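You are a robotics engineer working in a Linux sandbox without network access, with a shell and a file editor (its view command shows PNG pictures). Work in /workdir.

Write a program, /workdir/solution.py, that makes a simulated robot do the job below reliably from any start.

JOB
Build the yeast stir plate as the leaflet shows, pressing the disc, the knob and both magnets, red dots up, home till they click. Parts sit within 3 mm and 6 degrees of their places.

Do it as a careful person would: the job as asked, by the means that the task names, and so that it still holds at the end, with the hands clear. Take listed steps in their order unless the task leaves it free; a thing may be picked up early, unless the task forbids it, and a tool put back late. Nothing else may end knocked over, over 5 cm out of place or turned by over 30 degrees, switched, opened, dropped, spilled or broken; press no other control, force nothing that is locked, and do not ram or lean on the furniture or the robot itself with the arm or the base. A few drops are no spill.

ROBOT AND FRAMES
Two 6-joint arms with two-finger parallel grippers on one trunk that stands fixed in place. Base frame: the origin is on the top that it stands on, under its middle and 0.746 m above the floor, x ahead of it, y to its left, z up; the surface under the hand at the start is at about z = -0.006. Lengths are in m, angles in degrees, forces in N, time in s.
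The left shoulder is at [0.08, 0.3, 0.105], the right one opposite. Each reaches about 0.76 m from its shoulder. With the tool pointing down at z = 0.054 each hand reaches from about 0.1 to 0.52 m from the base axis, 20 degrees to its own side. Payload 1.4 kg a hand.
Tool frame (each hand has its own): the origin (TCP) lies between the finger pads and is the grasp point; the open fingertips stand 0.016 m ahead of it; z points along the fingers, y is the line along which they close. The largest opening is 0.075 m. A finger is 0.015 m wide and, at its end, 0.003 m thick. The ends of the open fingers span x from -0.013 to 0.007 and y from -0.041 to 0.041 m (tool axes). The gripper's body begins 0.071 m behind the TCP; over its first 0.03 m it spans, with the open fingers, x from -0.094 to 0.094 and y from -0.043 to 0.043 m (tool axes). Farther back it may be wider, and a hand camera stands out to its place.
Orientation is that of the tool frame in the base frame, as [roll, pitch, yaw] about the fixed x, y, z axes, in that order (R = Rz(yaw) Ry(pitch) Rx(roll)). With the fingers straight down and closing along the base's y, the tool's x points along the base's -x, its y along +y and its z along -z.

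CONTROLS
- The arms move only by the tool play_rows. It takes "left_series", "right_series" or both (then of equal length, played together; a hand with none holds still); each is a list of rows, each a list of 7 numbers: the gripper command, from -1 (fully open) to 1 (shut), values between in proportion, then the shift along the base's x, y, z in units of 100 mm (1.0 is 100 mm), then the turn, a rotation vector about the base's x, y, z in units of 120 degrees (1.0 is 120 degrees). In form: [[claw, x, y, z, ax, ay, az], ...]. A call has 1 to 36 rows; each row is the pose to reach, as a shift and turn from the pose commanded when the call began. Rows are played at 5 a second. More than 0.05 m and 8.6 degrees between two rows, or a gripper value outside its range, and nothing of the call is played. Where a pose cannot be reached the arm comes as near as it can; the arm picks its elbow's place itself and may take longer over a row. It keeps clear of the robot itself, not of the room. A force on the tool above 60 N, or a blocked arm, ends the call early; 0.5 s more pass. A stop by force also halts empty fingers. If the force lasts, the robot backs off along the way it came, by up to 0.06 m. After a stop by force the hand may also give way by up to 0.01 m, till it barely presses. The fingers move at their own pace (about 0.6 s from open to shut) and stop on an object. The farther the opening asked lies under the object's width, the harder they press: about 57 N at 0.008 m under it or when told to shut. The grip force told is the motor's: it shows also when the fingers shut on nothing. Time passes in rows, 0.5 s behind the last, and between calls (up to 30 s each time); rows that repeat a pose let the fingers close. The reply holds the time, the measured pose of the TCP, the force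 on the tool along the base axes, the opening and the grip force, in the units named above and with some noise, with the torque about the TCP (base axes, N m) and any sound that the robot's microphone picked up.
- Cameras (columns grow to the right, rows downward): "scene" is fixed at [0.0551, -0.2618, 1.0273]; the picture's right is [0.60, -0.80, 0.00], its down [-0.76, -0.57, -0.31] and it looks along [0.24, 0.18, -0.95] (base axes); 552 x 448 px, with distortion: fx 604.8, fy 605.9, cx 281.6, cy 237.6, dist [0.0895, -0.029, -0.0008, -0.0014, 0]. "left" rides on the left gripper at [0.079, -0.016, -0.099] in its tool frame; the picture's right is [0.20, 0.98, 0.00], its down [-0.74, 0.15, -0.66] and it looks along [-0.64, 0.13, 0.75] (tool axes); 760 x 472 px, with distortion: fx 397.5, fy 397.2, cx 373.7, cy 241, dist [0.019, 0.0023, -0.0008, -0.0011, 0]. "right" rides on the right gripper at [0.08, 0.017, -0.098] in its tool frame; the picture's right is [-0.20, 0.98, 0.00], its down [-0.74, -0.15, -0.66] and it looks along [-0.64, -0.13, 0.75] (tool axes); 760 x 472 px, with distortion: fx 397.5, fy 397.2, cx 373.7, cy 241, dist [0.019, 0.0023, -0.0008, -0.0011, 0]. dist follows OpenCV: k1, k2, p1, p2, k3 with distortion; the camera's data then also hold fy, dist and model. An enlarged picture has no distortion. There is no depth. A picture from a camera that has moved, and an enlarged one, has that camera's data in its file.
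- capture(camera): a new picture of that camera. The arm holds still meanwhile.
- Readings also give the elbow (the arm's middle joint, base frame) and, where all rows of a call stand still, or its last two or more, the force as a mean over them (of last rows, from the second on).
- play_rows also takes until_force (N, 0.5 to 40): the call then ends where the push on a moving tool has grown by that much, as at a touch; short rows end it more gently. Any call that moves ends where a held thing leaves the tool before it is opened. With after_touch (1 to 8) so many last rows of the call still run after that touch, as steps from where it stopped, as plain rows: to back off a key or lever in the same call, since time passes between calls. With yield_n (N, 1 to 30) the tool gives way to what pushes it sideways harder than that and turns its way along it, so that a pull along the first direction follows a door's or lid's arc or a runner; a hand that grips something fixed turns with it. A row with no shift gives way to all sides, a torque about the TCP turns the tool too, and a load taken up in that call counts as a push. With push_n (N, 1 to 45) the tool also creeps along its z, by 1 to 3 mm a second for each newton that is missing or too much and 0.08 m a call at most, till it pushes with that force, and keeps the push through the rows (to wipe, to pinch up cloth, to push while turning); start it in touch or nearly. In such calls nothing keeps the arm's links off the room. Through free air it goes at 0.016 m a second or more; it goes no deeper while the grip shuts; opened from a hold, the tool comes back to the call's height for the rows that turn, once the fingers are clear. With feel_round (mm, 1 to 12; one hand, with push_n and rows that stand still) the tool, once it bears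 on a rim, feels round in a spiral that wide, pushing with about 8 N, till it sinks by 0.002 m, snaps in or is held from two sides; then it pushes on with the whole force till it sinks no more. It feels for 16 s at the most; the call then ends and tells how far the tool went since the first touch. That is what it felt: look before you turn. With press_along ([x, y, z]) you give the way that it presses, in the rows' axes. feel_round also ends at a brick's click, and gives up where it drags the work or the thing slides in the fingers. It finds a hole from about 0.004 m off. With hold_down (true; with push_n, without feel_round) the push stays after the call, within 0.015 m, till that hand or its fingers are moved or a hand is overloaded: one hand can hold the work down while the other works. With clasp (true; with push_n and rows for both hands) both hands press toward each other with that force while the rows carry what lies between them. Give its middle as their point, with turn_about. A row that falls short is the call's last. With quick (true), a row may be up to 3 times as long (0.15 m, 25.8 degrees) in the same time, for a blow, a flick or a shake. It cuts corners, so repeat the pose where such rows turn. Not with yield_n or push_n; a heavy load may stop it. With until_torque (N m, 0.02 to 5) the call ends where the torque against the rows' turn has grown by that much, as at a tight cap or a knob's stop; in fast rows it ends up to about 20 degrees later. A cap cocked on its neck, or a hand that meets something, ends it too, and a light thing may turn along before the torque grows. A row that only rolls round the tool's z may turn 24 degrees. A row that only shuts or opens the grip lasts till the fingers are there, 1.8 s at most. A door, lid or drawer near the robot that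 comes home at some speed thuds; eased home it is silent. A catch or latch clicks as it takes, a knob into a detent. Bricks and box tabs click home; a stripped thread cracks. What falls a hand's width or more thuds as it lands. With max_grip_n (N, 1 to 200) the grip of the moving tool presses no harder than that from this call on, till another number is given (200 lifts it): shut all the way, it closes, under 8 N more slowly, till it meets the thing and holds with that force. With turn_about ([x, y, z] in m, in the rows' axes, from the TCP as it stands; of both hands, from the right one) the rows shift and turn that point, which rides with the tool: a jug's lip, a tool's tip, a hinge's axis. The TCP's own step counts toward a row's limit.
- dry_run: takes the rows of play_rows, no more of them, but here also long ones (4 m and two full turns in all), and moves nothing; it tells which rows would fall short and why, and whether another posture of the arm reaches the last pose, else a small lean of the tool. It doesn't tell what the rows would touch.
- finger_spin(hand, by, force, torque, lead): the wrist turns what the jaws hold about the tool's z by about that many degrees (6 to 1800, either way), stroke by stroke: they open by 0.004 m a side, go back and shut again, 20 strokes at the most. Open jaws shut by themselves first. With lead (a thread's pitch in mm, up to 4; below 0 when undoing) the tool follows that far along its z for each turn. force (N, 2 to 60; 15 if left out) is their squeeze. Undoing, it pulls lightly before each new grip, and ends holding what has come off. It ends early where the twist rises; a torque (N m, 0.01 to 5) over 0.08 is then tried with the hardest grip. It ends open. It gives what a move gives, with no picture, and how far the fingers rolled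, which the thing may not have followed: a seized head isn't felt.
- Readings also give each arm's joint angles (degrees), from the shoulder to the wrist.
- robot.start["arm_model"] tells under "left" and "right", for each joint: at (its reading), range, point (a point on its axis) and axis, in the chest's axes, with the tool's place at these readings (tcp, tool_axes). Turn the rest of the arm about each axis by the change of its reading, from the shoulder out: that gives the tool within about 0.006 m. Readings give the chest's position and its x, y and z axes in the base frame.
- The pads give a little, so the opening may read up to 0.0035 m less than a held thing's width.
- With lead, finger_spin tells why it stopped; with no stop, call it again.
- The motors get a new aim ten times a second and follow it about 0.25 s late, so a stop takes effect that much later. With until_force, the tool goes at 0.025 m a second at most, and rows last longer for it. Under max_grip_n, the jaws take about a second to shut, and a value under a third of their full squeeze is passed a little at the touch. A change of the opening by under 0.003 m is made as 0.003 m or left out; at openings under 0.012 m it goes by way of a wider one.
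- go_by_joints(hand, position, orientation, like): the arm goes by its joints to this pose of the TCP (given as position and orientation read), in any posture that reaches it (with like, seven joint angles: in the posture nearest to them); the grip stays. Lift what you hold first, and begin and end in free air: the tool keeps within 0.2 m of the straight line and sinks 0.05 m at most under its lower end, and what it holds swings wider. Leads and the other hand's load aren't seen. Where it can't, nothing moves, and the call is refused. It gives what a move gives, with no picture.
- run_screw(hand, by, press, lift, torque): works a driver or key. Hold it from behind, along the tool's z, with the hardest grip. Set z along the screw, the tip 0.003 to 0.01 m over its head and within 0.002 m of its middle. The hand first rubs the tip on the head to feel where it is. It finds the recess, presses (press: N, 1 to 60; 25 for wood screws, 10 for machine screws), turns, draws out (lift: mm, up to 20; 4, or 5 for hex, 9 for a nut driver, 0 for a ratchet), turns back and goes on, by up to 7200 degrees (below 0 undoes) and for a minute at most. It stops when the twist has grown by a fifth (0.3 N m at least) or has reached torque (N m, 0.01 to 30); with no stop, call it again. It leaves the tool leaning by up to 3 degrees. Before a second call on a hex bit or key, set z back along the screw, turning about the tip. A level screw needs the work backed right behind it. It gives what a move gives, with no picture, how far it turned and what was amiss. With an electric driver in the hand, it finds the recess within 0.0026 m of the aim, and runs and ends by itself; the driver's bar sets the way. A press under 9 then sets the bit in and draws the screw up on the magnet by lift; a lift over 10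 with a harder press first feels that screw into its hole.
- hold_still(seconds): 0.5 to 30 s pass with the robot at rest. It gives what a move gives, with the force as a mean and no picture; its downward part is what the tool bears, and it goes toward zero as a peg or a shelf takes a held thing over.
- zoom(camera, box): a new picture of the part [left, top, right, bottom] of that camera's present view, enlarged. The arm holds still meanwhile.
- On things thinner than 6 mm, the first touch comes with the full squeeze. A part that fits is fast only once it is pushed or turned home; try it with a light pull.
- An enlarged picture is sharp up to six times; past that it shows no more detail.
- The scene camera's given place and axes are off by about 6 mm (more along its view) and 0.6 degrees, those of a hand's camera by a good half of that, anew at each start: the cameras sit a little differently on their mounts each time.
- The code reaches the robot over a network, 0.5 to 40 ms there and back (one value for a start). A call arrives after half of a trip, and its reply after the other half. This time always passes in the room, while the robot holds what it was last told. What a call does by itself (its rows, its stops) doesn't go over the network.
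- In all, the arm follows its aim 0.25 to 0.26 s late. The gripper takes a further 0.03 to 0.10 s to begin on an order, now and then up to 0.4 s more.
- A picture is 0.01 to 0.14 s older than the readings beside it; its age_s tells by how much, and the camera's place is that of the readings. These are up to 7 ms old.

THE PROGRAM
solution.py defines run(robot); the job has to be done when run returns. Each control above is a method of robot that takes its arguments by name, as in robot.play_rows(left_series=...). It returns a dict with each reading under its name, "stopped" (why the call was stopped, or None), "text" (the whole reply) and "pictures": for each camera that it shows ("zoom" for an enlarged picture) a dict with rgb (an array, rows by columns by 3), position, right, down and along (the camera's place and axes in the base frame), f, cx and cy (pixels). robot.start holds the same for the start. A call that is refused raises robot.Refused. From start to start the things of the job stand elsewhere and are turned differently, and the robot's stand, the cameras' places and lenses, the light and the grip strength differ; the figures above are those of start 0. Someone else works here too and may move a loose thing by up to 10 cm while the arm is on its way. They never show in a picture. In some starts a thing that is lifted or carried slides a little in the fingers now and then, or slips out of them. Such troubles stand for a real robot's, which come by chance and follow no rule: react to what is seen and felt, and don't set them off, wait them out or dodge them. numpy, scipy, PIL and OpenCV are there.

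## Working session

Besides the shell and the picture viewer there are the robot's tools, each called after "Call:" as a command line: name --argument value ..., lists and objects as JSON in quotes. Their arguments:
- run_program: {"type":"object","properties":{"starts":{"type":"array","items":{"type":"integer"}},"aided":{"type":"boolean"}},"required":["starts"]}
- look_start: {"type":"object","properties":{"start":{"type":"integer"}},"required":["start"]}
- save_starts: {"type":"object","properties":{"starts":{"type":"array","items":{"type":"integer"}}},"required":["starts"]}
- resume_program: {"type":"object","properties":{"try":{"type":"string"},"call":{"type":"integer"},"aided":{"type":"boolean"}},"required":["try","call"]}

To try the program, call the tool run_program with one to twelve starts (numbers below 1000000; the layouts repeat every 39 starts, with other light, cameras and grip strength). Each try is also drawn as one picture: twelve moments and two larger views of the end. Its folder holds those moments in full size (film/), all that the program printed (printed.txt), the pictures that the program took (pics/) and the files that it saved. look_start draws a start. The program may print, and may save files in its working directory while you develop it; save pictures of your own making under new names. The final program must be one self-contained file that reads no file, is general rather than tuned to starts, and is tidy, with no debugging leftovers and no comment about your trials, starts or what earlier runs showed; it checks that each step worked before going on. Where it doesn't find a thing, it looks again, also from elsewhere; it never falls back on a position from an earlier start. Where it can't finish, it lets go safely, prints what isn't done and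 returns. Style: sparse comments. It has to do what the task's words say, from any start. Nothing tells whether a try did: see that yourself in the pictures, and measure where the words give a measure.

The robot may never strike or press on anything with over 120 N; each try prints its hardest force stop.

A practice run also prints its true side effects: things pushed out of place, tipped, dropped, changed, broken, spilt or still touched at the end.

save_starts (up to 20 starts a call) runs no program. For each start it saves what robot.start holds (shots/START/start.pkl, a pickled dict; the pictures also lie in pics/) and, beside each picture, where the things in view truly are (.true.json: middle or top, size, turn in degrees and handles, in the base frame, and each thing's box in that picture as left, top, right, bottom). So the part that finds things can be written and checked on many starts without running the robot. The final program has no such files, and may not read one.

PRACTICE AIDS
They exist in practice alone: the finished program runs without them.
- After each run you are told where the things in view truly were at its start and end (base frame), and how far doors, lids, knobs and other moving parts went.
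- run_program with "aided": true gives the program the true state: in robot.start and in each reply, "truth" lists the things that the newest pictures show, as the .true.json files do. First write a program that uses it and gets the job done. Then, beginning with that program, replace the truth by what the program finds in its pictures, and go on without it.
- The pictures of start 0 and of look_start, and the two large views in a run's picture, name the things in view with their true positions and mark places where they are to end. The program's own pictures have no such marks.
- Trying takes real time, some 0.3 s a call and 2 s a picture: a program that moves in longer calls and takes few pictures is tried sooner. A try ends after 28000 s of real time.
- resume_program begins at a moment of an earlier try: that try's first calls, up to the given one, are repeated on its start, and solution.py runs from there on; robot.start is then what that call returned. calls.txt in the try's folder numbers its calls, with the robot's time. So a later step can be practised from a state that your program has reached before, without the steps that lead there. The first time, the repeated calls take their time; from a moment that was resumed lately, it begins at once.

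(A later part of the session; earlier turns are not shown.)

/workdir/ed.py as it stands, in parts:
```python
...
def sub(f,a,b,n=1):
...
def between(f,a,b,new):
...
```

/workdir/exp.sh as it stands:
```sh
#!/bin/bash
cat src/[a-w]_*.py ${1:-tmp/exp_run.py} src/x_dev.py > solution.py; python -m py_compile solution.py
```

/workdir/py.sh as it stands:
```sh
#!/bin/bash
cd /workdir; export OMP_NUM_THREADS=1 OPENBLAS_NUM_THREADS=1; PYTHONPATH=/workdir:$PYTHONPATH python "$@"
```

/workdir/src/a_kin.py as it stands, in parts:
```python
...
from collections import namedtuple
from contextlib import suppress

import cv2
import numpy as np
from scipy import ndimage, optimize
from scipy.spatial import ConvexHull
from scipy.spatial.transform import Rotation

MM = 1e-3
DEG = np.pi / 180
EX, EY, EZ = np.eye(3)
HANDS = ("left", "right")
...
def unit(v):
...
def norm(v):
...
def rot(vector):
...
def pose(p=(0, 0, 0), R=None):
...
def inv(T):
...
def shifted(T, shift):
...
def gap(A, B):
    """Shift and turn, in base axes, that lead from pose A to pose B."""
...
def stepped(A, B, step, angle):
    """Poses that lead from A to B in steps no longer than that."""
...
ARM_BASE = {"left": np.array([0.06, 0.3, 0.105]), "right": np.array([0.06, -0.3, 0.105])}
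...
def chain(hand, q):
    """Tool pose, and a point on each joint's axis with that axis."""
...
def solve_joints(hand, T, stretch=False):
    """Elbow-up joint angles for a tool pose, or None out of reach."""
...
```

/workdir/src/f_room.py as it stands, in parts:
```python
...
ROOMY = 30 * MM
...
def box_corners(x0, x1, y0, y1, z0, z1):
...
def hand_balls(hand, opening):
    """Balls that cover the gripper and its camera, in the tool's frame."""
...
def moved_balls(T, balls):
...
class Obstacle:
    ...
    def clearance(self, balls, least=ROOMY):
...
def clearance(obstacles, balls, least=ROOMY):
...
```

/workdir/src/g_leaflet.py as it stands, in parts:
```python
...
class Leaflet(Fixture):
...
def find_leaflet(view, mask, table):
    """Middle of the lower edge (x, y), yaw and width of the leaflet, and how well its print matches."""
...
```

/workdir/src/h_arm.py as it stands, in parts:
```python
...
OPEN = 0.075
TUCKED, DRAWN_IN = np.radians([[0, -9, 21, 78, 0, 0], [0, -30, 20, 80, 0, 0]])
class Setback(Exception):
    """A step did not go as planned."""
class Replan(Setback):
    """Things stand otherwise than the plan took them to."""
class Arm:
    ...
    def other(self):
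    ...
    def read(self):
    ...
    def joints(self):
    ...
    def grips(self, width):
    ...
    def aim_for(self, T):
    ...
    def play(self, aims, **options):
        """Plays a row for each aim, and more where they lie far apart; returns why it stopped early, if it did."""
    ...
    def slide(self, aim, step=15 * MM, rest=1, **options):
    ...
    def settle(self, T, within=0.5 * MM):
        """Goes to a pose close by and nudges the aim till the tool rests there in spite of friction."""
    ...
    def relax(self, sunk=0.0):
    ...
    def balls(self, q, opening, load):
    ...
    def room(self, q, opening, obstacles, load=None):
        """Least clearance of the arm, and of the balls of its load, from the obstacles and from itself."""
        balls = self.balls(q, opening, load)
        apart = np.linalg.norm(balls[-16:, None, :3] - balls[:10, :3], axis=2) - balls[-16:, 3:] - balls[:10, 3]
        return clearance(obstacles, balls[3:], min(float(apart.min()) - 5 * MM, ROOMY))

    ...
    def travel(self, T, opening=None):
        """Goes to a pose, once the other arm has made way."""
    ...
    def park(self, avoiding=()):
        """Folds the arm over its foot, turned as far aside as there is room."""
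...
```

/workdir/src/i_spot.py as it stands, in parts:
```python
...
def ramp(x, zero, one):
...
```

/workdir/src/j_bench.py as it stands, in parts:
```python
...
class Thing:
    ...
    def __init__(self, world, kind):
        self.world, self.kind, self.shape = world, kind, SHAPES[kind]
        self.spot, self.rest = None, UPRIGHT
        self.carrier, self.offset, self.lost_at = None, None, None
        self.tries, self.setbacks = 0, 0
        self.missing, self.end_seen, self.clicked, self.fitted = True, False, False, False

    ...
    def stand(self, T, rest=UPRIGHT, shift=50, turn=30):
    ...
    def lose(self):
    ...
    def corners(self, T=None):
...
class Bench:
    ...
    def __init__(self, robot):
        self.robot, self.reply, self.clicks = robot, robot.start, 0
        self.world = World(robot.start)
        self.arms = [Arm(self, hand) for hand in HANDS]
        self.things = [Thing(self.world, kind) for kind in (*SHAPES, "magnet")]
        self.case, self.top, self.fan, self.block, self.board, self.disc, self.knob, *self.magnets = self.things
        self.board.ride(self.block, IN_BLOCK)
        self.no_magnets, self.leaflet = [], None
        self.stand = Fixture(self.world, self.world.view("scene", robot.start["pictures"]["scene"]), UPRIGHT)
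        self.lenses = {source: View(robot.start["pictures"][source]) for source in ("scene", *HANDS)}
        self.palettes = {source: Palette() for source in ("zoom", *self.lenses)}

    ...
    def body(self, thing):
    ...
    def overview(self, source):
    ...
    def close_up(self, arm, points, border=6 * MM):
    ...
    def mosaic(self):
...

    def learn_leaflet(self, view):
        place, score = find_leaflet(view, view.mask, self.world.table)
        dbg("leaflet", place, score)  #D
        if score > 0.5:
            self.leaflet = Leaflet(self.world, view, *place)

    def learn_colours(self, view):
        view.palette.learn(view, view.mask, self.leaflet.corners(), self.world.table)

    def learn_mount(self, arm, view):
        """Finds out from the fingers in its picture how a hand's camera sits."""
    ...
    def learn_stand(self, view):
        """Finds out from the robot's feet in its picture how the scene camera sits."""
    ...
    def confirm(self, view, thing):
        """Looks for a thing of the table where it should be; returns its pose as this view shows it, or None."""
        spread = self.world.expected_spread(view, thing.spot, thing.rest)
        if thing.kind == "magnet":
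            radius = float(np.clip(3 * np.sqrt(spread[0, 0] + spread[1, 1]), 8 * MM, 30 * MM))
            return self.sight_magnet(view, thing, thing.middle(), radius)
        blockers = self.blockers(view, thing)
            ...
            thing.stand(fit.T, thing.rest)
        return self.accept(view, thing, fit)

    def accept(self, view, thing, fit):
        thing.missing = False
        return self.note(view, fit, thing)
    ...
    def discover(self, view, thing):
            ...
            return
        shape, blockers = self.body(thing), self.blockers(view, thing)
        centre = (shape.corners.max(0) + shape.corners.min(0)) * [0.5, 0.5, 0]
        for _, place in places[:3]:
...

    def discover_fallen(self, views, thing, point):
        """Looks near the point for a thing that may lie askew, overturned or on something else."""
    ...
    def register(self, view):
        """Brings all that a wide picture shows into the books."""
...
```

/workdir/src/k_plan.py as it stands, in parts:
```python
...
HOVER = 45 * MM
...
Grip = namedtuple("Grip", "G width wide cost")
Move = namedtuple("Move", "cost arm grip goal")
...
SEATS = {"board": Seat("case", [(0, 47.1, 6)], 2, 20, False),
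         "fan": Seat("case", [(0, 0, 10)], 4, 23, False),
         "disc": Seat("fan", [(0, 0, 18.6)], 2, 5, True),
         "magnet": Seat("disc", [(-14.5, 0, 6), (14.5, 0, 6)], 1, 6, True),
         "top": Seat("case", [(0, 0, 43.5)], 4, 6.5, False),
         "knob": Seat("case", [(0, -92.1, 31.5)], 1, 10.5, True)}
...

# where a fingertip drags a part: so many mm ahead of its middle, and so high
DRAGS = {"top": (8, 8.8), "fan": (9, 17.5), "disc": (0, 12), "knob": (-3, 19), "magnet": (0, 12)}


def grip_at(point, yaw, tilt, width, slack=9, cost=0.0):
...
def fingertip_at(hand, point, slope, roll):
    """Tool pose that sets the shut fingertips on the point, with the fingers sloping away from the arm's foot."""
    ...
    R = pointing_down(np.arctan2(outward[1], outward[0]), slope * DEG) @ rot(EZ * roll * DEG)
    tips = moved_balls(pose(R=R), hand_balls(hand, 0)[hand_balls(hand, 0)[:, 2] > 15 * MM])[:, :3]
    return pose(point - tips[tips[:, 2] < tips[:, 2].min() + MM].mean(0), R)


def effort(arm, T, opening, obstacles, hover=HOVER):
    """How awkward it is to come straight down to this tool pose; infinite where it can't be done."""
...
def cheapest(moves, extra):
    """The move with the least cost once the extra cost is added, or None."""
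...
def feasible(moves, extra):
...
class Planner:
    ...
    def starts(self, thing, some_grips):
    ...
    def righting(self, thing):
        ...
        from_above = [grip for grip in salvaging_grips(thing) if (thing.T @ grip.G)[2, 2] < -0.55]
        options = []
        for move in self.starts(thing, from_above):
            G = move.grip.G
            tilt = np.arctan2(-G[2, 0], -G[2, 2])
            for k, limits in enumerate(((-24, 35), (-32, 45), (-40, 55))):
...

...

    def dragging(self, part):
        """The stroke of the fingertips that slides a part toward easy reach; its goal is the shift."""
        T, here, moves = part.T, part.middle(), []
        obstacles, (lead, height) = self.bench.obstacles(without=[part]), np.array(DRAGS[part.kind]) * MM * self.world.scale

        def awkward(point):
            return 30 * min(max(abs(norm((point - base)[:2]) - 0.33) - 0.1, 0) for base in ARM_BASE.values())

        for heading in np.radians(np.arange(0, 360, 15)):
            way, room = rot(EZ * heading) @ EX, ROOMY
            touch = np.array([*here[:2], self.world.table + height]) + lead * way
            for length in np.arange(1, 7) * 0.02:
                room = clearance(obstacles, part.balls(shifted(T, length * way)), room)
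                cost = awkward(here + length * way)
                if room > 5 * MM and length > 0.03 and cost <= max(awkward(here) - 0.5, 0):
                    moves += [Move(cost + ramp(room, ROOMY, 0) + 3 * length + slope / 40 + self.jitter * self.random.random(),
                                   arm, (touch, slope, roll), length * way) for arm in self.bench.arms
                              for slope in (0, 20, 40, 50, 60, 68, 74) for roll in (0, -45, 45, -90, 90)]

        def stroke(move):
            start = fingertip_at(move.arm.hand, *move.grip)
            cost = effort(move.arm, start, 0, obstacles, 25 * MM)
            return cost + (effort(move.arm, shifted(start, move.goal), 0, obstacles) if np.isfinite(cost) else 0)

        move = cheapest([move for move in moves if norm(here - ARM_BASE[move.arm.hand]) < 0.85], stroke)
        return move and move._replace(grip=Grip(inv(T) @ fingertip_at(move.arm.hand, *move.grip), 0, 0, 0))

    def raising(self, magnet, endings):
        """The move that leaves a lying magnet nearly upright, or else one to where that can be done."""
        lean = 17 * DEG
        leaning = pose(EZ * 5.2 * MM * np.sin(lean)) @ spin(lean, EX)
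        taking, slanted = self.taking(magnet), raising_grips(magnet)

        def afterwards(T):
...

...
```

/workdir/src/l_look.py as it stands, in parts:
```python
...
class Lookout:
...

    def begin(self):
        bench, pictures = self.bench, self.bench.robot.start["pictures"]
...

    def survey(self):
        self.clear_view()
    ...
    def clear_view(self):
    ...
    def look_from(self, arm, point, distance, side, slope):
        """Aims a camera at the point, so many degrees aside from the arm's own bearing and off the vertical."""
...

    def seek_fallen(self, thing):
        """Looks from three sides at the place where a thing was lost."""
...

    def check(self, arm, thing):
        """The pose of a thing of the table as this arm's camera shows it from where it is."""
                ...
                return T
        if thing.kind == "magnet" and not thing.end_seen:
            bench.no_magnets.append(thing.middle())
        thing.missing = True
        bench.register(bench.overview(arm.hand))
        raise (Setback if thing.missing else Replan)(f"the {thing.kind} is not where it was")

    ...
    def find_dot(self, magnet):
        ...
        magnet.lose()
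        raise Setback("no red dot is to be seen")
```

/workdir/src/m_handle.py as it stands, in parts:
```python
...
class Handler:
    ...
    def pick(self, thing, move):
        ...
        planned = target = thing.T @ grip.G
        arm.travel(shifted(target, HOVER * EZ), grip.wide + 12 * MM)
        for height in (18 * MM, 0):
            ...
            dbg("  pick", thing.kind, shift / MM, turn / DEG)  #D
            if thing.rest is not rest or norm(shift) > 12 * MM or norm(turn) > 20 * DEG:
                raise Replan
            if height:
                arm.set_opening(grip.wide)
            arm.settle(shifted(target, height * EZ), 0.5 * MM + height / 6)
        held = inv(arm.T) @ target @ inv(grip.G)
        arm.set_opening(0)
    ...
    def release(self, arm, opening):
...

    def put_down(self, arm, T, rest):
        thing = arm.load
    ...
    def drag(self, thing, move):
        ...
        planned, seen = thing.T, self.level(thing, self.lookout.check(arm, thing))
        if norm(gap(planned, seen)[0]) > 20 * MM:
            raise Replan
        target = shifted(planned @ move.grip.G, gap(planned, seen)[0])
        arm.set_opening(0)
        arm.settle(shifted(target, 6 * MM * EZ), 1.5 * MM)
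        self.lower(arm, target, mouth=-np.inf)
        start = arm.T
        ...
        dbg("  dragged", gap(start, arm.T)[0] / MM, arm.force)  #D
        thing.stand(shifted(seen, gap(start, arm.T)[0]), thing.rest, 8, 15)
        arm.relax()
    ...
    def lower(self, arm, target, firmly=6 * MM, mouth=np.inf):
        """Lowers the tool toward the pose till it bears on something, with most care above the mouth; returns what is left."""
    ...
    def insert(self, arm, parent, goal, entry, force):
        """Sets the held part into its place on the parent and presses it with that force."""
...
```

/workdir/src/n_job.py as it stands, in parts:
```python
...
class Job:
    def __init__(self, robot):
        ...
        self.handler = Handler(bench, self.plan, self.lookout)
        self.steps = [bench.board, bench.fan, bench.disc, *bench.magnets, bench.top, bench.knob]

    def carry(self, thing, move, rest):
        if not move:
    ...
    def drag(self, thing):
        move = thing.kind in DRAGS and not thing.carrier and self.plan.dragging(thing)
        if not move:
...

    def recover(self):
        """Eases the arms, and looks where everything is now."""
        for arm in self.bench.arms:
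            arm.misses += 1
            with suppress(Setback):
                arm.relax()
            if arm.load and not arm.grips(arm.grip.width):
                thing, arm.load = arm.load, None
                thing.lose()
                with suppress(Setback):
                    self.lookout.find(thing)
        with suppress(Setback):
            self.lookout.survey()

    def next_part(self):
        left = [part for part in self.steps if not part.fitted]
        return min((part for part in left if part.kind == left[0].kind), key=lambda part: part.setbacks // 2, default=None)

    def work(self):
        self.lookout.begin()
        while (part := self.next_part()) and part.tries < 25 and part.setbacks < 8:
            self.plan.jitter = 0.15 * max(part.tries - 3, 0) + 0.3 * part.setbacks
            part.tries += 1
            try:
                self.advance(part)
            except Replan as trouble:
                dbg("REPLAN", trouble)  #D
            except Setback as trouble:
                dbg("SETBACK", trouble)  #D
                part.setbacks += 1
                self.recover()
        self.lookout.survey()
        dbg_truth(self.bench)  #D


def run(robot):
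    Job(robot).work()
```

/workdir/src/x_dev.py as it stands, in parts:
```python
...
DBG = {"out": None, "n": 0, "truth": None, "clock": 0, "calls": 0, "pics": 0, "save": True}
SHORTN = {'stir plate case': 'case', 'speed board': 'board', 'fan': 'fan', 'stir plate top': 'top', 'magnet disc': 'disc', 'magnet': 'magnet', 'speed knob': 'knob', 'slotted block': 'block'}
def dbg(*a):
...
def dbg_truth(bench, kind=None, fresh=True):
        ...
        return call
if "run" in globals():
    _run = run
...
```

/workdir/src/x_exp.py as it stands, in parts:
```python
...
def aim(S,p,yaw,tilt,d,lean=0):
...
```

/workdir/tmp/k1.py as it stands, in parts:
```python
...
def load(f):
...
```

```bash
cd /workdir && cat ed.py && cat > tmp/e1.py <<'E'
from ed import *
K,L,M,N,J,H='src/k_plan.py','src/l_look.py','src/m_handle.py','src/n_job.py','src/j_bench.py','src/h_arm.py'
sub(K,'''
# where a fingertip drags a part: so many mm ahead of its middle, and so high
DRAGS = {"top": (8, 8.8), "fan": (9, 17.5), "disc": (0, 12), "knob": (-3, 19), "magnet": (0, 12)}
''','')
between(K,'    def dragging(self, part):','    def raising(self, magnet','''    def dragging(self, part):
        """The stroke of the fingertips, hooked over a rim, that slides a part toward easy reach; its goal is the shift."""
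        T, here, moves = part.T, part.middle(), []
        obstacles = self.bench.obstacles(without=[part])
        middle = np.append(here[:2], self.world.table + min(1.4 * (here[2] - self.world.table), 13 * MM))

        def awkward(point):
            return 30 * min(max(abs(norm((point - base)[:2]) - 0.33) - 0.1, 0) for base in ARM_BASE.values())

        for heading in np.radians(np.arange(0, 360, 15)):
            way, room, strokes = rot(EZ * heading) @ EX, ROOMY, []
            for length in np.arange(1, 7) * 0.02:
                room = clearance(obstacles, part.balls(shifted(T, length * way)), room)
                if room > 5 * MM and length > 0.03 and awkward(here + length * way) <= max(awkward(here) - 0.5, 0):
                    strokes.append((awkward(here + length * way) + ramp(room, ROOMY, 0) + 3 * length, length))
            rim = 25 * MM * self.world.scale if part.kind == "top" else ((part.corners() - here) @ way).min()
            for (cost, length), arm, slope, roll, inset in itertools.product(
                    sorted(strokes)[:2], [arm for arm in self.bench.arms if norm(here - ARM_BASE[arm.hand]) < 0.85],
                    (0, 20, 35, 44, *range(50, 76, 3)), (0, -20, 20, -35, 35, -50, 50, -65, 65, -90, 90), (0, 20)):
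                touch = middle + (rim + (inset - 5 - 10 * np.cos(slope * DEG) ** 2) * MM) * way
                moves.append(Move(cost + (slope + 0.15 * abs(roll)) / 25 + inset / 7 + 0.3 * self.jitter * self.random.random(),
                                  arm, (touch, slope, roll), length * way))

        def stroke(move):
            start = fingertip_at(move.arm.hand, *move.grip)
            cost = effort(move.arm, start, 0, obstacles, 25 * MM)
            return cost + (effort(move.arm, shifted(start, move.goal), 0, obstacles) if np.isfinite(cost) else 0)

        move = cheapest(moves, lambda move: stroke(move) / 4)
        dbg("dragging", len(moves), move and move.grip)  #D
        return move and move._replace(grip=Grip(inv(T) @ fingertip_at(move.arm.hand, *move.grip), 0, 0, 0))

''')
sub(K,'''    tips = moved_balls(pose(R=R), hand_balls(hand, 0)[hand_balls(hand, 0)[:, 2] > 15 * MM])[:, :3]
    return pose(point - tips[tips[:, 2] < tips[:, 2].min() + MM].mean(0), R)
''','''    tips = box_corners(-6, 7, -2.5, 2.5, 16.4, 16.4) * MM @ R.T
    return pose(point - tips[tips[:, 2] < tips[:, 2].min() + MM].mean(0), R)


def above(T, height):
    """The tool's pose raised within the plane of its pads."""
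    return shifted(T, height * unit(EZ - T[2, 1] * T[:3, 1]))
''')
sub(K,'''        options = []
        for move in self.starts(thing, from_above):
            G = move.grip.G
''','''        starts, obstacles, options = self.starts(thing, from_above), self.bench.obstacles(without=[thing]), []

        def closing_in(move):
            T, (_, width, wide, _) = thing.T @ move.grip.G, move.grip
            stages = ((HOVER, wide), (18 * MM, wide), (9 * MM, wide), (0, (width + wide) / 2), (0, width))
            return abs(T[2, 1]) + max(effort(move.arm, above(T, height), opening, obstacles, 0) for height, opening in stages)

        for move in starts if thing.holder else feasible(starts, closing_in):
            G = move.grip.G
''')
sub(M,'arm.travel(shifted(target, HOVER * EZ), grip.wide + 12 * MM)','arm.travel(above(target, HOVER), grip.wide + 12 * MM)')
sub(M,'arm.settle(shifted(target, height * EZ), 0.5 * MM + height / 6)\n        held = inv(arm.T) @ target @ inv(grip.G)',
      'arm.settle(above(target, height), 0.5 * MM + height / 6)\n        held, thing.lost_at = inv(arm.T) @ target @ inv(grip.G), thing.middle()')
between(M,'        arm.settle(shifted(target, 6 * MM * EZ), 1.5 * MM)\n        self.lower(arm, target, mouth=-np.inf)','        thing.stand(shifted(seen,','''        arm.settle(shifted(target, 10 * MM * EZ), 1.5 * MM)
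        self.lower(arm, target, 4 * MM, mouth=-np.inf)
        start = arm.T
        shift, turn = gap(arm.read, shifted(arm.aim, -4 * MM * arm.stretch ** 2 * EZ))
        aims = [arm.aim_for(T) for T in [start] * 2 + stepped(start, shifted(start, move.goal), 4 * MM, DEG)]
        for first in range(0, len(aims), 3):
            shift[2] += 0.7 * max(target[2, 3] - arm.T[2, 3], 0)
            if arm.play([pose(aim[:3, 3] + shift, rot(turn) @ aim[:3, :3]) for aim in aims[first:first + 3]]):
                break
            dbg("    drag", gap(target, arm.T)[0] / MM, shift / MM, arm.force)  #D
        dbg("  dragged", gap(start, arm.T)[0] / MM, arm.force)  #D
''')
sub(N,'''        move = thing.kind in DRAGS and not thing.carrier and self.plan.dragging(thing)''','''        move = thing in self.steps and not thing.carrier and not thing.astray and self.plan.dragging(thing)''')

# searching
sub(J,'''        self.carrier, self.offset, self.lost_at = None, None, None
''','''        self.carrier, self.offset = None, None
        self.lost_at, self.hunches = None, []
''')
sub(J,'''        shape, blockers = self.body(thing), self.blockers(view, thing)
        centre =''','''        if view.source == "scene":
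            thing.hunches = [place for _, place in places[:2]]
        shape, blockers = self.body(thing), self.blockers(view, thing)
        centre =''')
between(J,'    def learn_leaflet(self, view):','    def learn_colours','''    def learn_leaflet(self, view):
        place, score = find_leaflet(view, view.mask, self.world.table)
        dbg("leaflet", view.source, place, score)  #D
        score -= 0.15 * (view.source != "scene")
        if score > max(self.leaflet_score - 0.1, 0.5):
            self.leaflet, self.leaflet_score = Leaflet(self.world, view, *place), score

''')
sub(J,'self.no_magnets, self.leaflet = [], None','self.no_magnets, self.leaflet, self.leaflet_score = [], None, 0.0')
between(L,'    def begin(self):','    def survey(self):','''    def orient(self):
        """Finds the leaflet, which tells where the wall is and what white looks like."""
        bench, pictures = self.bench, self.bench.robot.start["pictures"]
        bench.learn_leaflet(bench.view("scene", pictures["scene"]))
        for arm in bench.arms:
            bench.learn_mount(arm, bench.view(arm.hand, pictures[arm.hand]))
        first_views = [bench.view(hand, pictures[hand]) for hand in HANDS]
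        for fold, bearing in ((TUCKED, 0), (DRAWN_IN, 0), (DRAWN_IN, 35), (DRAWN_IN, -35)):
            for arm in bench.arms:
                arm.slide(chain(arm.hand, [bearing * DEG, *fold[1:]])[0], 35 * MM)
            for source in bench.lenses:
                if source == "scene" or bench.leaflet_score < 0.6:
                    bench.learn_leaflet(bench.overview(source))
            if bench.leaflet:
                break
        else:
            raise Setback("the leaflet is not to be found")
        for view in first_views:
            bench.learn_colours(view)

    def take_stock(self):
        bench = self.bench
        self.clear_view()
        view = bench.mosaic()
        bench.learn_stand(view)
        bench.learn_leaflet(bench.overview("scene"))
        bench.register(view)
        bench.learn_leaflet(bench.overview("scene"))

''')
between(L,'    def seek_fallen(self, thing):','    def check(self, arm, thing):','''    def seek_fallen(self, thing, place):
        """Looks from three sides at a place where the thing may lie anyhow."""
        point = np.append(place[:2], self.world.table + 32 * MM)
        arm = min(self.bench.arms, key=lambda arm: abs(norm(point - ARM_BASE[arm.hand]) - 0.35) + bool(arm.load))
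        size = np.ptp(thing.shape.corners, axis=0).max()
        views = [self.bench.close_up(arm, point[None], 45 * MM + size / 2) for side, slope in ((0, 12), (-90, 25), (90, 25))
                 if self.look_from(arm, point, 0.2 + size / 2, side + 20 * thing.setbacks, slope)]
        if len(views) > 1:
            self.bench.discover_fallen(views, thing, point)

    def glance(self, arm, inward, tilt):
        q = np.radians([-inward if arm.hand == "left" else inward, -9, 14, 85 - tilt, 0, 0])
        arm.other.park()
        if not arm.load and arm.room(q, OPEN, self.bench.obstacles(arm)) > 5 * MM:
            arm.travel(chain(arm.hand, q)[0], OPEN)
            self.bench.register(self.bench.overview(arm.hand))

    def find(self, thing):
        """Searches in one way after another till the thing is found."""
        thing = thing.root
        searches = [self.survey] + [partial(self.glance, arm, *way) for arm in self.bench.arms
                                    for way in ((-20, 20), (15, 25), (50, 25), (60, 0), (20, -5), (-25, -5))]
        if thing.kind != "magnet":
            searches += [partial(self.seek_fallen, thing, place) for place in thing.hunches]
            if thing.lost_at is not None:
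                searches.insert(0, partial(self.seek_fallen, thing, thing.lost_at))
        for search in searches:
            if thing.missing:
                search()
        if thing.missing:
            self.bench.no_magnets.clear()
            raise Setback(f"the {thing.kind} is not to be found")

''')
sub(L,'''        if thing.kind == "magnet" and not thing.end_seen:
            bench.no_magnets.append(thing.middle())
''','''        doubtful = thing.kind == "magnet" and not thing.end_seen
        if doubtful:
            bench.no_magnets.append(thing.middle())
''')
sub(L,'(Setback if thing.missing else Replan)','(Setback if thing.missing and not doubtful else Replan)')
sub(L,'raise Setback("no red dot is to be seen")','raise Replan("no red dot is to be seen")')
sub('src/a_kin.py','from contextlib import suppress\n','from contextlib import suppress\nfrom functools import partial\n')
sub(M,'''    def put_down(self, arm, T, rest):''','''    def let_go(self, arm):
        """Lowers what is held onto whatever is under it."""
        self.lower(arm, shifted(arm.T, (self.world.table - arm.load.corners()[:, 2].min()) * EZ), 4 * MM)
        arm.load.lose()
        self.release(arm, arm.grip.wide)

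    def put_down(self, arm, T, rest):''')
s=open(N).read()
s=s[:s.index('    def recover(self):')]+'''    def recover(self):
        """Eases the arms, and looks where everything is now."""
        for arm in self.bench.arms:
            arm.misses += 1
            with suppress(Setback):
                arm.relax()
            if arm.load and not arm.grips(arm.grip.width):
                thing, arm.load = arm.load, None
                thing.lose()
                with suppress(Setback):
                    self.lookout.find(thing)
        self.lookout.survey()

    def attempt(self, step, *arguments):
        """Takes a step; False if it met with a setback."""
        try:
            step(*arguments)
        except Replan as change:
            dbg("REPLAN", change)  #D
            self.trouble = change
        except Exception as trouble:
            dbg("SETBACK", trouble if isinstance(trouble, Setback) else "Error " + traceback.format_exc())  #D
            self.trouble = trouble
            with suppress(Exception):
                self.recover()
            return False
        return True

    def next_part(self):
        left = [part for part in self.steps if not part.fitted]
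        return min((part for part in left if part.kind == left[0].kind), key=lambda part: part.setbacks // 2, default=None)

    def build(self):
        self.attempt(self.lookout.take_stock)
        for arm in self.bench.arms:
            self.attempt(self.lookout.calibrate, arm)
        while (part := self.next_part()) and part.tries < 30 and part.setbacks < 9:
            self.plan.jitter = 0.15 * max(part.tries - 3, 0) + 0.3 * part.setbacks
            part.tries += 1
            part.setbacks += not self.attempt(self.advance, part)

    def withdraw(self):
        for arm, way in itertools.product(self.bench.arms, (self.unload, self.unload, self.handler.let_go)):
            if arm.load:
                self.attempt(way, arm)
        self.attempt(self.lookout.survey)
        dbg_truth(self.bench)  #D

    def work(self):
        if self.attempt(self.lookout.orient):
            self.build()
            self.withdraw()
        left = [part.kind for part in self.steps if not part.fitted]
        silent = [part.kind for part in self.steps if SEATS[part.kind].clicks and not part.clicked]
        if left:
            print(f"Not done: {', '.join(left)} still to be put in ({self.trouble}).")
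        elif silent:
            print(f"All parts are seen in their seats, but no click was heard from: {', '.join(silent)}.")
        else:
            print("The stir plate is built.")


def run(robot):
    Job(robot).work()
'''
s=s.replace("bench.top, bench.knob]\n","bench.top, bench.knob]\n        self.trouble = None\n")
open(N,'w').write(s)
sub(M,'''> 20 * DEG:
                raise Replan
''','''> 20 * DEG:
                raise Replan(f"the {thing.kind} has moved")
''')
sub(M,'''> 20 * MM:
            raise Replan
''','''> 20 * MM:
            raise Replan(f"the {thing.kind} has moved")
''')
sub(J,'''            self.accept(view, thing, fit)

    def loose''','''            self.accept(view, thing, fit)
            thing.lost_at = thing.middle()

    def loose''')
sub('src/x_dev.py','''if "run" in globals():''','''import contextlib
@contextlib.contextmanager
def suppress(kind):
    try: yield
    except kind as e: dbg("SETBACK (suppressed)", e if isinstance(e, Setback) else "Error " + traceback.format_exc())
if "run" in globals():''')
E
./py.sh tmp/e1.py; rm -f src/x_exp.py
cat > tmp/exp_drag.py <<'E'


def build(self):
    b = self.bench
    self.attempt(self.lookout.take_stock)
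    for arm in b.arms:
        self.attempt(self.lookout.calibrate, arm)
    def far(t): return min(norm((t.middle() - p)[:2]) for p in ARM_BASE.values())
    def true(t):
        b.overview("scene")
        return [x["centre"] for x in DBG["truth"] if SHORTN.get(x["name"]) == t.kind]
    for t in (b.fan, b.top, b.knob):
        self.attempt(self.lookout.find, t)
        for k in range(5):
            if far(t) > 0.56:
                p = t.middle()
                self.attempt(self.drag, t)
                dbg("MOVED", t.kind, (t.middle() - p) / MM, far(t))
Job.build = build
E
./exp.sh tmp/exp_drag.py
```

```text
import sys
def sub(f,a,b,n=1):
    p='/workdir/src/'+f; s=open(p).read()
    assert s.count(a)>=1, (f,'NOT FOUND',a[:70])
    assert n!=1 or s.count(a)==1, (f,'AMBIGUOUS',a[:70])
    open(p,'w').write(s.replace(a,b))
def between(f,a,b,new):
    p='/workdir/src/'+f; s=open(p).read(); i=s.index(a); j=s.index(b,i+1) if b else len(s)
    open(p,'w').write(s[:i]+new+s[j:])Traceback (most recent call last):
  File "/workdir/tmp/e1.py", line 3, in <module>
    sub(K,'''
    ~~~^^^^^^
    # where a fingertip drags a part: so many mm ahead of its middle, and so high
    ^^^^^^^^^^^^^^^^^^^^^^^^^^^^^^^^^^^^^^^^^^^^^^^^^^^^^^^^^^^^^^^^^^^^^^^^^^^^^
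    DRAGS = {"top": (8, 8.8), "fan": (9, 17.5), "disc": (0, 12), "knob": (-3, 19), "magnet": (0, 12)}
    ^^^^^^^^^^^^^^^^^^^^^^^^^^^^^^^^^^^^^^^^^^^^^^^^^^^^^^^^^^^^^^^^^^^^^^^^^^^^^^^^^^^^^^^^^^^^^^^^^
    ''','')
    ^^^^^^^
  File "/workdir/ed.py", line 3, in sub
    p='/workdir/src/'+f; s=open(p).read()
                           ~~~~^^^
FileNotFoundError: [Errno 2] No such file or directory: '/workdir/src/src/k_plan.py'
```

```bash
cd /workdir && python - <<'E'
s=open('tmp/e1.py').read()
s=s.replace("'src/","'").replace("open(N)","open('src/'+N)").replace("open(N,'w')","open('src/'+N,'w')")
i=s.index("sub(J,'''            self.accept(view, thing, fit)\n\n    def loose"); j=s.index("sub('x_dev.py'")
s=s[:i]+'''sub(J,"        self.carrier, self.lost_at, self.missing = None, None, False\\n","        self.carrier, self.missing = None, False\\n        self.lost_at = self.middle() if self.astray else None\\n")
'''+s[j:]
open('tmp/e1.py','w').write(s)
E
./py.sh tmp/e1.py && ./exp.sh tmp/exp_drag.py && python -m pyflakes solution.py 2>&1 | head
```

```text
python3.13: No module named pyflakes
```

Call:
run_program --starts '[45,57,52,47,84]' --aided true

```text
start 45: the program ran to its end; ended at 225 s after 189 calls; force stops 0; side effects: none; picture: runs/036_start45/film.png
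truly, at the start (base frame, m): stir plate case middle [0.452, -0.162, 0.014], turned 152.0 degrees; speed board middle [0.374, 0.064, 0.014], turned -43.0 degrees; fan middle [0.173, 0.022, 0.002], turned -131.0 degrees; stir plate top middle [0.59, 0.017, 0.0], turned 98.0 degrees; magnet disc middle [0.287, -0.029, -0.004], turned 35.0 degrees; magnet middle [0.243, 0.12, -0.004], turned 143.0 degrees; magnet middle [0.314, -0.094, -0.004], turned 87.0 degrees; speed knob middle [0.784, -0.123, 0.0], turned -27.0 degrees; leaflet middle [0.51, 0.273, 0.118], turned -22.0 degrees; slotted block middle [0.374, 0.064, -0.002], turned -43.0 degrees
truly, at the end (base frame, m): stir plate case middle [0.452, -0.162, 0.014], turned 152.0 degrees; speed board middle [0.374, 0.064, 0.014], turned -43.0 degrees; fan middle [0.173, 0.022, 0.002], turned -131.0 degrees; stir plate top middle [0.507, 0.035, 0.0], turned 100.0 degrees; magnet disc middle [0.287, -0.029, -0.004], turned 35.0 degrees; magnet middle [0.243, 0.12, -0.004], turned 143.0 degrees; magnet middle [0.314, -0.094, -0.004], turned 87.0 degrees; speed knob middle [0.62, -0.201, 0.0], turned -21.0 degrees; leaflet middle [0.509, 0.274, 0.118], turned -22.0 degrees; slotted block middle [0.374, 0.064, -0.002], turned -43.0 degrees
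Not done: board, fan, disc, magnet, magnet, top, knob still to be put in (the knob is not where it was).

start 57: the program ran to its end; ended at 180 s after 160 calls; force stops 0; side effects: none; picture: runs/036_start57/film.png
truly, at the start (base frame, m): stir plate case middle [0.489, 0.08, 0.02], turned 10.0 degrees; speed board middle [0.342, 0.041, 0.019], turned -16.0 degrees; fan middle [0.31, -0.095, 0.006], turned -117.0 degrees; stir plate top middle [0.68, -0.094, 0.004], turned 77.0 degrees; magnet disc middle [0.225, 0.118, 0.0], turned -31.0 degrees; magnet middle [0.471, -0.059, 0.0], turned 7.0 degrees; magnet middle [0.215, -0.12, 0.0], turned 106.0 degrees; speed knob middle [0.727, 0.043, 0.003], turned -145.0 degrees; slotted block middle [0.342, 0.041, 0.002], turned -16.0 degrees; leaflet middle [0.576, 0.346, 0.117], turned 1.0 degrees
truly, at the end (base frame, m): stir plate case middle [0.489, 0.08, 0.02], turned 10.0 degrees; speed board middle [0.342, 0.041, 0.019], turned -16.0 degrees; fan middle [0.31, -0.095, 0.006], turned -117.0 degrees; stir plate top middle [0.578, -0.149, 0.004], turned 75.0 degrees; magnet disc middle [0.225, 0.118, 0.0], turned -31.0 degrees; magnet middle [0.471, -0.059, 0.0], turned 7.0 degrees; magnet middle [0.215, -0.12, 0.0], turned 106.0 degrees; speed knob middle [0.608, 0.172, 0.003], turned -144.0 degrees; slotted block middle [0.342, 0.041, 0.002], turned -16.0 degrees; leaflet middle [0.576, 0.346, 0.117], turned 1.0 degrees
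Not done: board, fan, disc, magnet, magnet, top, knob still to be put in (None).

start 52: the program ran to its end; ended at 159 s after 141 calls; force stops 0; side effects: none; picture: runs/036_start52/film.png
truly, at the start (base frame, m): stir plate case middle [0.421, -0.159, 0.021], turned 108.0 degrees; speed board middle [0.33, -0.011, 0.02], turned -3.0 degrees; fan middle [0.132, -0.063, 0.008], turned 18.0 degrees; stir plate top middle [0.705, -0.027, 0.006], turned 137.0 degrees; magnet disc middle [0.248, -0.193, 0.003], turned 142.0 degrees; magnet middle [0.238, 0.127, 0.002], turned 70.0 degrees; magnet middle [0.42, 0.049, 0.002], turned 117.0 degrees; speed knob middle [0.521, -0.036, 0.006], turned 100.0 degrees; leaflet middle [0.59, 0.277, 0.134], turned -7.0 degrees; slotted block middle [0.33, -0.011, 0.004], turned -3.0 degrees
truly, at the end (base frame, m): stir plate case middle [0.421, -0.159, 0.021], turned 108.0 degrees; speed board middle [0.33, -0.011, 0.02], turned -3.0 degrees; fan middle [0.132, -0.063, 0.008], turned 18.0 degrees; stir plate top middle [0.612, -0.132, 0.006], turned 136.0 degrees; magnet disc middle [0.248, -0.193, 0.003], turned 142.0 degrees; magnet middle [0.238, 0.127, 0.002], turned 70.0 degrees; magnet middle [0.42, 0.049, 0.002], turned 117.0 degrees; speed knob middle [0.521, -0.036, 0.006], turned 100.0 degrees; slotted block middle [0.33, -0.011, 0.004], turned -3.0 degrees; leaflet middle [0.581, 0.294, 0.134], turned -11.0 degrees
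Not done: board, fan, disc, magnet, magnet, top, knob still to be put in (no grip reaches the top).

start 47: the program ran to its end; ended at 102 s after 84 calls; force stops 0; side effects: none; picture: runs/036_start47/film.png
truly, at the start (base frame, m): stir plate case middle [0.441, 0.363, 0.022], turned 45.0 degrees; speed board middle [0.606, 0.175, 0.021], turned -164.0 degrees; fan middle [0.624, 0.427, 0.008], turned -103.0 degrees; stir plate top middle [0.223, 0.167, 0.006], turned 166.0 degrees; magnet disc middle [0.437, 0.106, 0.002], turned -130.0 degrees; magnet middle [0.574, 0.231, 0.002], turned 53.0 degrees; magnet middle [0.526, 0.191, 0.002], turned -139.0 degrees; speed knob middle [0.392, 0.182, 0.006], turned -151.0 degrees; slotted block middle [0.606, 0.175, 0.004], turned -164.0 degrees; leaflet middle [0.559, -0.108, 0.128], turned -143.0 degrees
truly, at the end (base frame, m): stir plate case middle [0.441, 0.363, 0.022], turned 45.0 degrees; speed board middle [0.606, 0.175, 0.021], turned -164.0 degrees; fan middle [0.538, 0.471, 0.008], turned -110.0 degrees; stir plate top middle [0.223, 0.167, 0.006], turned 166.0 degrees; magnet disc middle [0.437, 0.106, 0.002], turned -130.0 degrees; magnet middle [0.574, 0.231, 0.002], turned 53.0 degrees; magnet middle [0.526, 0.191, 0.002], turned -139.0 degrees; speed knob middle [0.392, 0.182, 0.006], turned -151.0 degrees; leaflet middle [0.559, -0.108, 0.128], turned -143.0 degrees
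Not done: board, fan, disc, magnet, magnet, top, knob still to be put in (None).

start 84: the program ran to its end; ended at 210 s after 174 calls; force stops 0; side effects: none; picture: runs/036_start84/film.png
truly, at the start (base frame, m): stir plate case middle [0.452, -0.162, 0.014], turned 152.0 degrees; speed board middle [0.374, 0.064, 0.014], turned -43.0 degrees; fan middle [0.173, 0.022, 0.002], turned -131.0 degrees; stir plate top middle [0.59, 0.017, 0.0], turned 98.0 degrees; magnet disc middle [0.287, -0.029, -0.004], turned 35.0 degrees; magnet middle [0.243, 0.12, -0.004], turned 143.0 degrees; magnet middle [0.314, -0.094, -0.004], turned 87.0 degrees; speed knob middle [0.784, -0.123, 0.0], turned -27.0 degrees; leaflet middle [0.51, 0.273, 0.118], turned -22.0 degrees; slotted block middle [0.374, 0.064, -0.002], turned -43.0 degrees
truly, at the end (base frame, m): stir plate case middle [0.452, -0.162, 0.014], turned 152.0 degrees; speed board middle [0.374, 0.064, 0.014], turned -43.0 degrees; fan middle [0.173, 0.022, 0.002], turned -131.0 degrees; stir plate top middle [0.518, 0.054, 0.0], turned 101.0 degrees; magnet disc middle [0.287, -0.029, -0.004], turned 35.0 degrees; magnet middle [0.243, 0.12, -0.004], turned 143.0 degrees; magnet middle [0.314, -0.094, -0.004], turned 87.0 degrees; speed knob middle [0.579, -0.205, 0.0], turned -28.0 degrees; leaflet middle [0.51, 0.273, 0.118], turned -22.0 degrees; slotted block middle [0.374, 0.064, -0.002], turned -43.0 degrees
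Not done: board, fan, disc, magnet, magnet, top, knob still to be put in (the hand does not get to its place).
```

```bash
cd /workdir && for d in runs/036_start*; do echo == $d; grep -E "dragging|MOVED|SETB|REPL|TEXT|unsettled|leaflet" $d/out.txt | sed 's/\[ */[/g; s/  */ /g; s/ \]/]/g; s/|[0-9]*//; s/array//' | cut -c1-170; done
```

```text
== runs/036_start45
0 leaflet scene [0.47 0.19 -0.39 0.4] 0.612
3 leaflet scene [0.47 0.19 -0.4 0.4] 0.854
15 leaflet scene [0.47 0.19 -0.4 0.4] 0.858
16 leaflet scene [0.47 0.19 -0.4 0.4] 0.859
37 dragging 6292 (([0.57, 0.01, 0.]), 20, -90)
68 MOVED top [-82.87 17.95 -0.12] 0.513
78 dragging 12012 (([0.79, -0.13, 0.]), 65, -65)
83 TEXT ['right hand out of reach, approached as far as the arm can: row 2 (row 2: the arm is stretched; short by 0.003 m and 0.0 degrees)']
85 TEXT ['right hand out of reach, approached as far as the arm can: row 1 (row 1: the arm is stretched; short by 0.004 m and 0.0 degrees)']
87 TEXT ['right hand out of reach, approached as far as the arm can: row 1 (row 1: the arm is stretched; short by 0.003 m and 0.0 degrees)']
89 TEXT ['right hand out of reach, approached as far as the arm can: row 1 (row 1: the arm is stretched; short by 0.003 m and 0.0 degrees)']
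90 TEXT ['right hand out of reach, approached as far as the arm can: row 3 (row 3: the arm is stretched; short by 0.004 m and 0.0 degrees)']
91 TEXT ['right hand out of reach, approached as far as the arm can: row 3 (row 3: the arm is stretched; short by 0.003 m and 0.0 degrees)']
108 MOVED knob [-33.5 -9.2 -6.55] 0.696
108 dragging 12012 (([0.76, -0.13, -0.]), 50, 90)
126 TEXT ['right hand out of reach, approached as far as the arm can: row 1 (row 1: the arm is stretched; short by 0.003 m and 0.0 degrees)']
143 MOVED knob [-89.47 -21.74 3.21] 0.604
143 dragging 11440 (([0.67, -0.15, 0.]), 35, 50)
178 REPLAN the knob is not where it was
178 MOVED knob [-38.35 -41.17 3.22] 0.558
== runs/036_start47
0 leaflet scene [0.52 -0.02 -2.52 0.42] 0.737
3 leaflet scene [0.52 -0.03 -2.5 0.41] 0.938
15 leaflet scene [0.5 -0.04 -2.5 0.42] 0.933
16 leaflet scene [0.5 -0.04 -2.5 0.42] 0.934
37 dragging 5434 (([0.67, 0.4 , 0.01]), 35, -20)
73 MOVED fan [-88.17 45.05 0.35] 0.505
== runs/036_start52
0 leaflet scene [0.57 0.19 -0.14 0.43] 0.935
3 leaflet scene [0.55 0.2 -0.21 0.43] 0.94
15 leaflet scene [0.56 0.2 -0.21 0.43] 0.942
16 leaflet scene [0.56 0.2 -0.21 0.43] 0.941
37 dragging 13156 (([0.7 , -0.04, 0.]), 44, -90)
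65 MOVED top [-77.54 -77.09 1.17] 0.6
65 dragging 6864 (([0.62, -0.11, 0.01]), 20, 90)
82 MOVED top [-16.03 -1.39 5.56] 0.584
82 dragging 1716 (([0.61, -0.12, 0.01]), 20, -90)
108 MOVED top [-3.74 -29.29 0.12] 0.572
108 dragging 0 None
108 SETBACK no grip reaches the top
120 MOVED top [0.24 1.92 0.45] 0.572
120 dragging 0 None
120 SETBACK no grip reaches the top
131 MOVED top [-0.02 0.04 0.09] 0.572
== runs/036_start57
0 leaflet scene [0.57 0.27 -0.01 0.39] 0.898
3 leaflet scene [0.57 0.27 -0.01 0.39] 0.926
15 leaflet scene [0.59 0.26 -0. 0.39] 0.937
16 leaflet scene [0.59 0.26 -0. 0.39] 0.937
37 dragging 9724 (([0.67, -0.09, 0.]), 44, 0)
80 MOVED top [-101.42 -54.43 0.16] 0.549
80 dragging 13728 (([0.75, 0.04, 0.]), 56, -90)
112 MOVED knob [-63.72 68.78 -3.08] 0.632
112 dragging 12012 (([0.68, 0.11, 0.]), 44, -50)
149 MOVED knob [-62.66 59.48 0.36] 0.557
== runs/036_start84
0 leaflet scene [0.47 0.18 -0.38 0.4] 0.677
3 leaflet scene [0.47 0.19 -0.39 0.4] 0.917
15 leaflet scene [0.47 0.19 -0.4 0.4] 0.913
16 leaflet scene [0.48 0.18 -0.4 0.41] 0.914
37 dragging 6292 (([0.57, 0.02, 0.01]), 20, -90)
71 MOVED top [-70.05 36.63 -0.51] 0.513
71 dragging 12012 (([0.79, -0.12, 0.]), 62, 90)
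77 TEXT ['right hand out of reach, approached as far as the arm can: row 2 (row 2: the arm is stretched; short by 0.005 m and 0.0 degrees)']
78 TEXT ['right hand out of reach, approached as far as the arm can: row 3 (row 3: the arm is stretched; short by 0.003 m and 0.0 degrees)']
79 TEXT ['right hand out of reach, approached as far as the arm can: row 3 (row 3: the arm is stretched; short by 0.005 m and 0.0 degrees)']
79 unsettled [9.71 1.15 0.31] [-0.22 0.19 0.08] [-14.86 0.01 1.11] [-0.4 -0.8 -0.2]
79 SETBACK the hand does not get to its place
91 MOVED knob [11.09 4.09 -0.65] 0.744
91 dragging 12584 (([0.8 , -0.12, 0.]), 71, 50)
125 MOVED knob [-101.82 -57.72 -0.5] 0.632
125 dragging 11440 (([0.71, -0.18, 0.]), 35, 90)
163 MOVED knob [-111.58 -24.64 0.82] 0.518
```

```bash
cd /workdir && ls runs/036_start52/pics | head -8 | tr '\n' ' '; grep -h leaflet runs/032_start13/out.txt runs/028_start13/out.txt | head -8; python mont.py tmp/m.jpg 3 0.6 runs/036_start52/pics/000_{scene,left}.png runs/036_start52/film/01*; head -5 runs/036_start52/calls.txt
```

```text
000_left.json 000_left.png 000_right.json 000_right.png 000_scene.json 000_scene.png 004_scene.json 004_scene.png 0|0 leaflet [ 0.57  0.18 -0.15  0.43] 0.953
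3|6 leaflet [ 0.56  0.18 -0.14  0.43] 0.949
15|12 leaflet [ 0.58  0.18 -0.14  0.44] 0.948
16|12 leaflet [ 0.58  0.18 -0.14  0.44] 0.948
0|0 leaflet [ 0.57  0.18 -0.15  0.43] 0.953
3|6 leaflet [ 0.57  0.18 -0.14  0.43] 0.949
15|12 leaflet [ 0.58  0.18 -0.14  0.44] 0.949
16|12 leaflet [ 0.58  0.18 -0.14  0.44] 0.948
1 3.8 s play_rows
2 5.6 s play_rows
3 5.6 s capture
4 10.2 s play_rows
5 12.3 s play_rows
```

View /workdir/tmp/m.jpg

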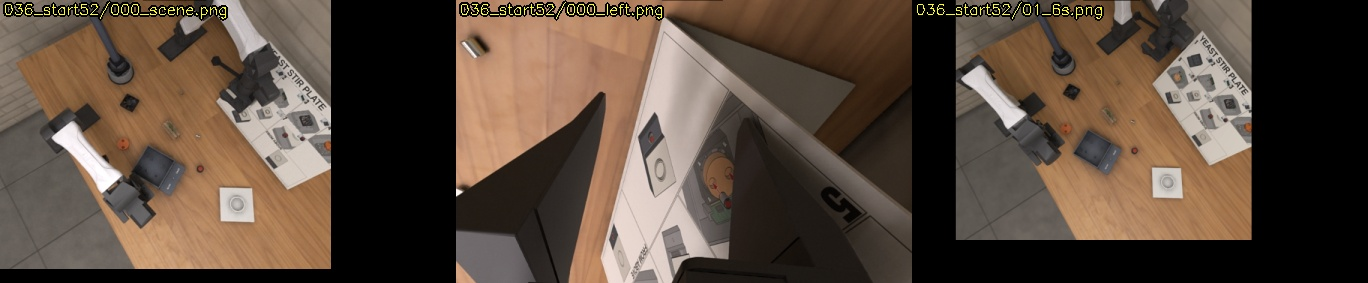

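```bash
cd /workdir && cat > tmp/e1.py <<'E'
from ed import *
K,L,M,N,J,H='k_plan.py','l_look.py','m_handle.py','n_job.py','j_bench.py','h_arm.py'
sub(L,'''        for fold, bearing in ((TUCKED, 0), (DRAWN_IN, 0), (DRAWN_IN, 35), (DRAWN_IN, -35)):''','''        for fold, turn in ((TUCKED, 0), (DRAWN_IN, 0), (DRAWN_IN, 30), (DRAWN_IN, -60)):''')
sub(L,'[bearing * DEG, *fold[1:]]','[arm.joints[0] + turn * DEG, *fold[1:]]')
sub(H,'''        apart = np.linalg.norm(balls[-16:, None, :3] - balls[:10, :3], axis=2) - balls[-16:, 3:] - balls[:10, 3]
''','''        links, outer = balls[:10], np.vstack([balls[-16:], balls[14:14 + (0 if load is None else len(load))]])
        apart = cdist(outer[:, :3], links[:, :3]) - outer[:, 3:] - links[:, 3]
''')
sub('a_kin.py','from scipy.spatial import ConvexHull\n','from scipy.spatial import ConvexHull\nfrom scipy.spatial.distance import cdist\n')
sub(K,'''            cost = effort(move.arm, start, 0, obstacles, 25 * MM)
''','''            beyond = shifted(start, 10 * MM * unit(here - ARM_BASE[move.arm.hand]))
            cost = effort(move.arm, start, 0, obstacles, 25 * MM) + 3 * (solve_joints(move.arm.hand, beyond) is None)
''')
E
./py.sh tmp/e1.py && ./build.sh dev;  W=150 ./r.sh 035_start10 478 512 "arrived|fit f.* (case|block|fan|knob|disc|top)|register|state"
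```

```text
2754 solution.py
478 magnet f130 [0.4 0.01] k 35 0.88 rival 0.57 lying 0.88 up 0.28
478 fit f131 magnet 0.95 n131 [1.07 2.66 -3.23] [-0.53 0.08 -3.36]
478 transfer magnet 34 25 0.407
478 CARRY magnet left 0.765 [0.38 0.1 0.]
481 magnet f132 [0.4 0.01] k 33 0.67 rival 0.45 lying 0.67 up 0.31
481 fit f133 magnet 0.37 n29 [0.94 -0.65 0.51] [0.04 -0.03 -16.89]
481 fit f134 magnet 0.45 n36 [-0.07 0.28 0.55] [-0.05 -0.26 0.]
481 fit f135 magnet 0.64 n52 [-2.38 -1.34 -3.39] [0.07 -0.01 6.29]
481 pick magnet [2.5 7.34 -0.] [0. -0. -16.66]
487 magnet f136 [0.4 0.01] k 34 0.64 rival 0.43 lying 0.64 up 0.28
487 fit f137 magnet 0.33 n26 [-0.93 -0.02 -0.52] [0.03 -0.01 5.97]
487 fit f138 magnet 0.27 n21 [0.15 -0.15 1.06] [0.06 0.08 -0.]
487 pick magnet [13.44 15.51 0.] [0. 0. -6.66]
487 REPLAN 
490 magnet f139 [0.41 0.02] k 36 0.16 rival 0.06 lying 0.16 up 0.16
491 magnet f140 [0.41 0.02] k 26 0.19 rival 0.18 lying 0.19 up 0.17
492 magnet f141 [0.4 0.] k 35 0.88 rival 0.69 lying 0.88 up 0.40
492 REPLAN the magnet is not where it was
494 magnet f142 [0.4 0.] k 35 0.88 rival 0.58 lying 0.88 up 0.50
494 fit f143 magnet 0.94 n130 [1.13 2.44 -3.04] [-0.5 0.08 -3.54]
494 transfer magnet 38 25 0.488
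494 CARRY magnet left 0.768 [0.37 0.1 0.]
497 magnet f144 [0.4 0.01] k 33 0.67 rival 0.45 lying 0.67 up 0.31
497 fit f145 magnet 0.40 n31 [-1.08 1.49 0.62] [-0.03 0.02 0.13]
497 fit f146 magnet 0.45 n36 [0.45 -1.11 -0.83] [0.03 -0.09 0.]
497 fit f147 magnet 0.43 n35 [-0.99 -1.46 -1.87] [-0.02 0.01 -0.07]
497 pick magnet [4.2 9. -0.] [0. 0. -16.55]
504 magnet f148 [0.4 0.01] k 34 0.63 rival 0.43 lying 0.63 up 0.28
504 fit f149 magnet 0.32 n25 [-1.87 -0.13 -0.33] [0.06 -0.01 15.3]
504 fit f150 magnet 0.30 n23 [0.8 0.44 0.87] [-0.04 0.02 -0.]
504 pick magnet [15.21 17.24 0.] [0. 0. -6.55]
504 REPLAN 
507 magnet f151 [0.41 0.02] k 26 0.20 rival 0.20 lying 0.20 up 0.17
508 magnet f152 [0.41 0.02] k 26 0.21 rival 0.21 lying 0.21 up 0.18
509 magnet f153 [0.4 0.] k 35 0.88 rival 0.69 lying 0.88 up 0.44
509 REPLAN the magnet is not where it was
511 magnet f154 [0.4 0.] k 35 0.88 rival 0.58 lying 0.88 up 0.46
511 fit f155 magnet 0.94 n130 [1.06 2.41 -2.97] [-0.48 0.11 -3.41]
511 transfer magnet 38 25 0.54
511 CARRY magnet right 0.862 [0.37 0.01 0.]
```

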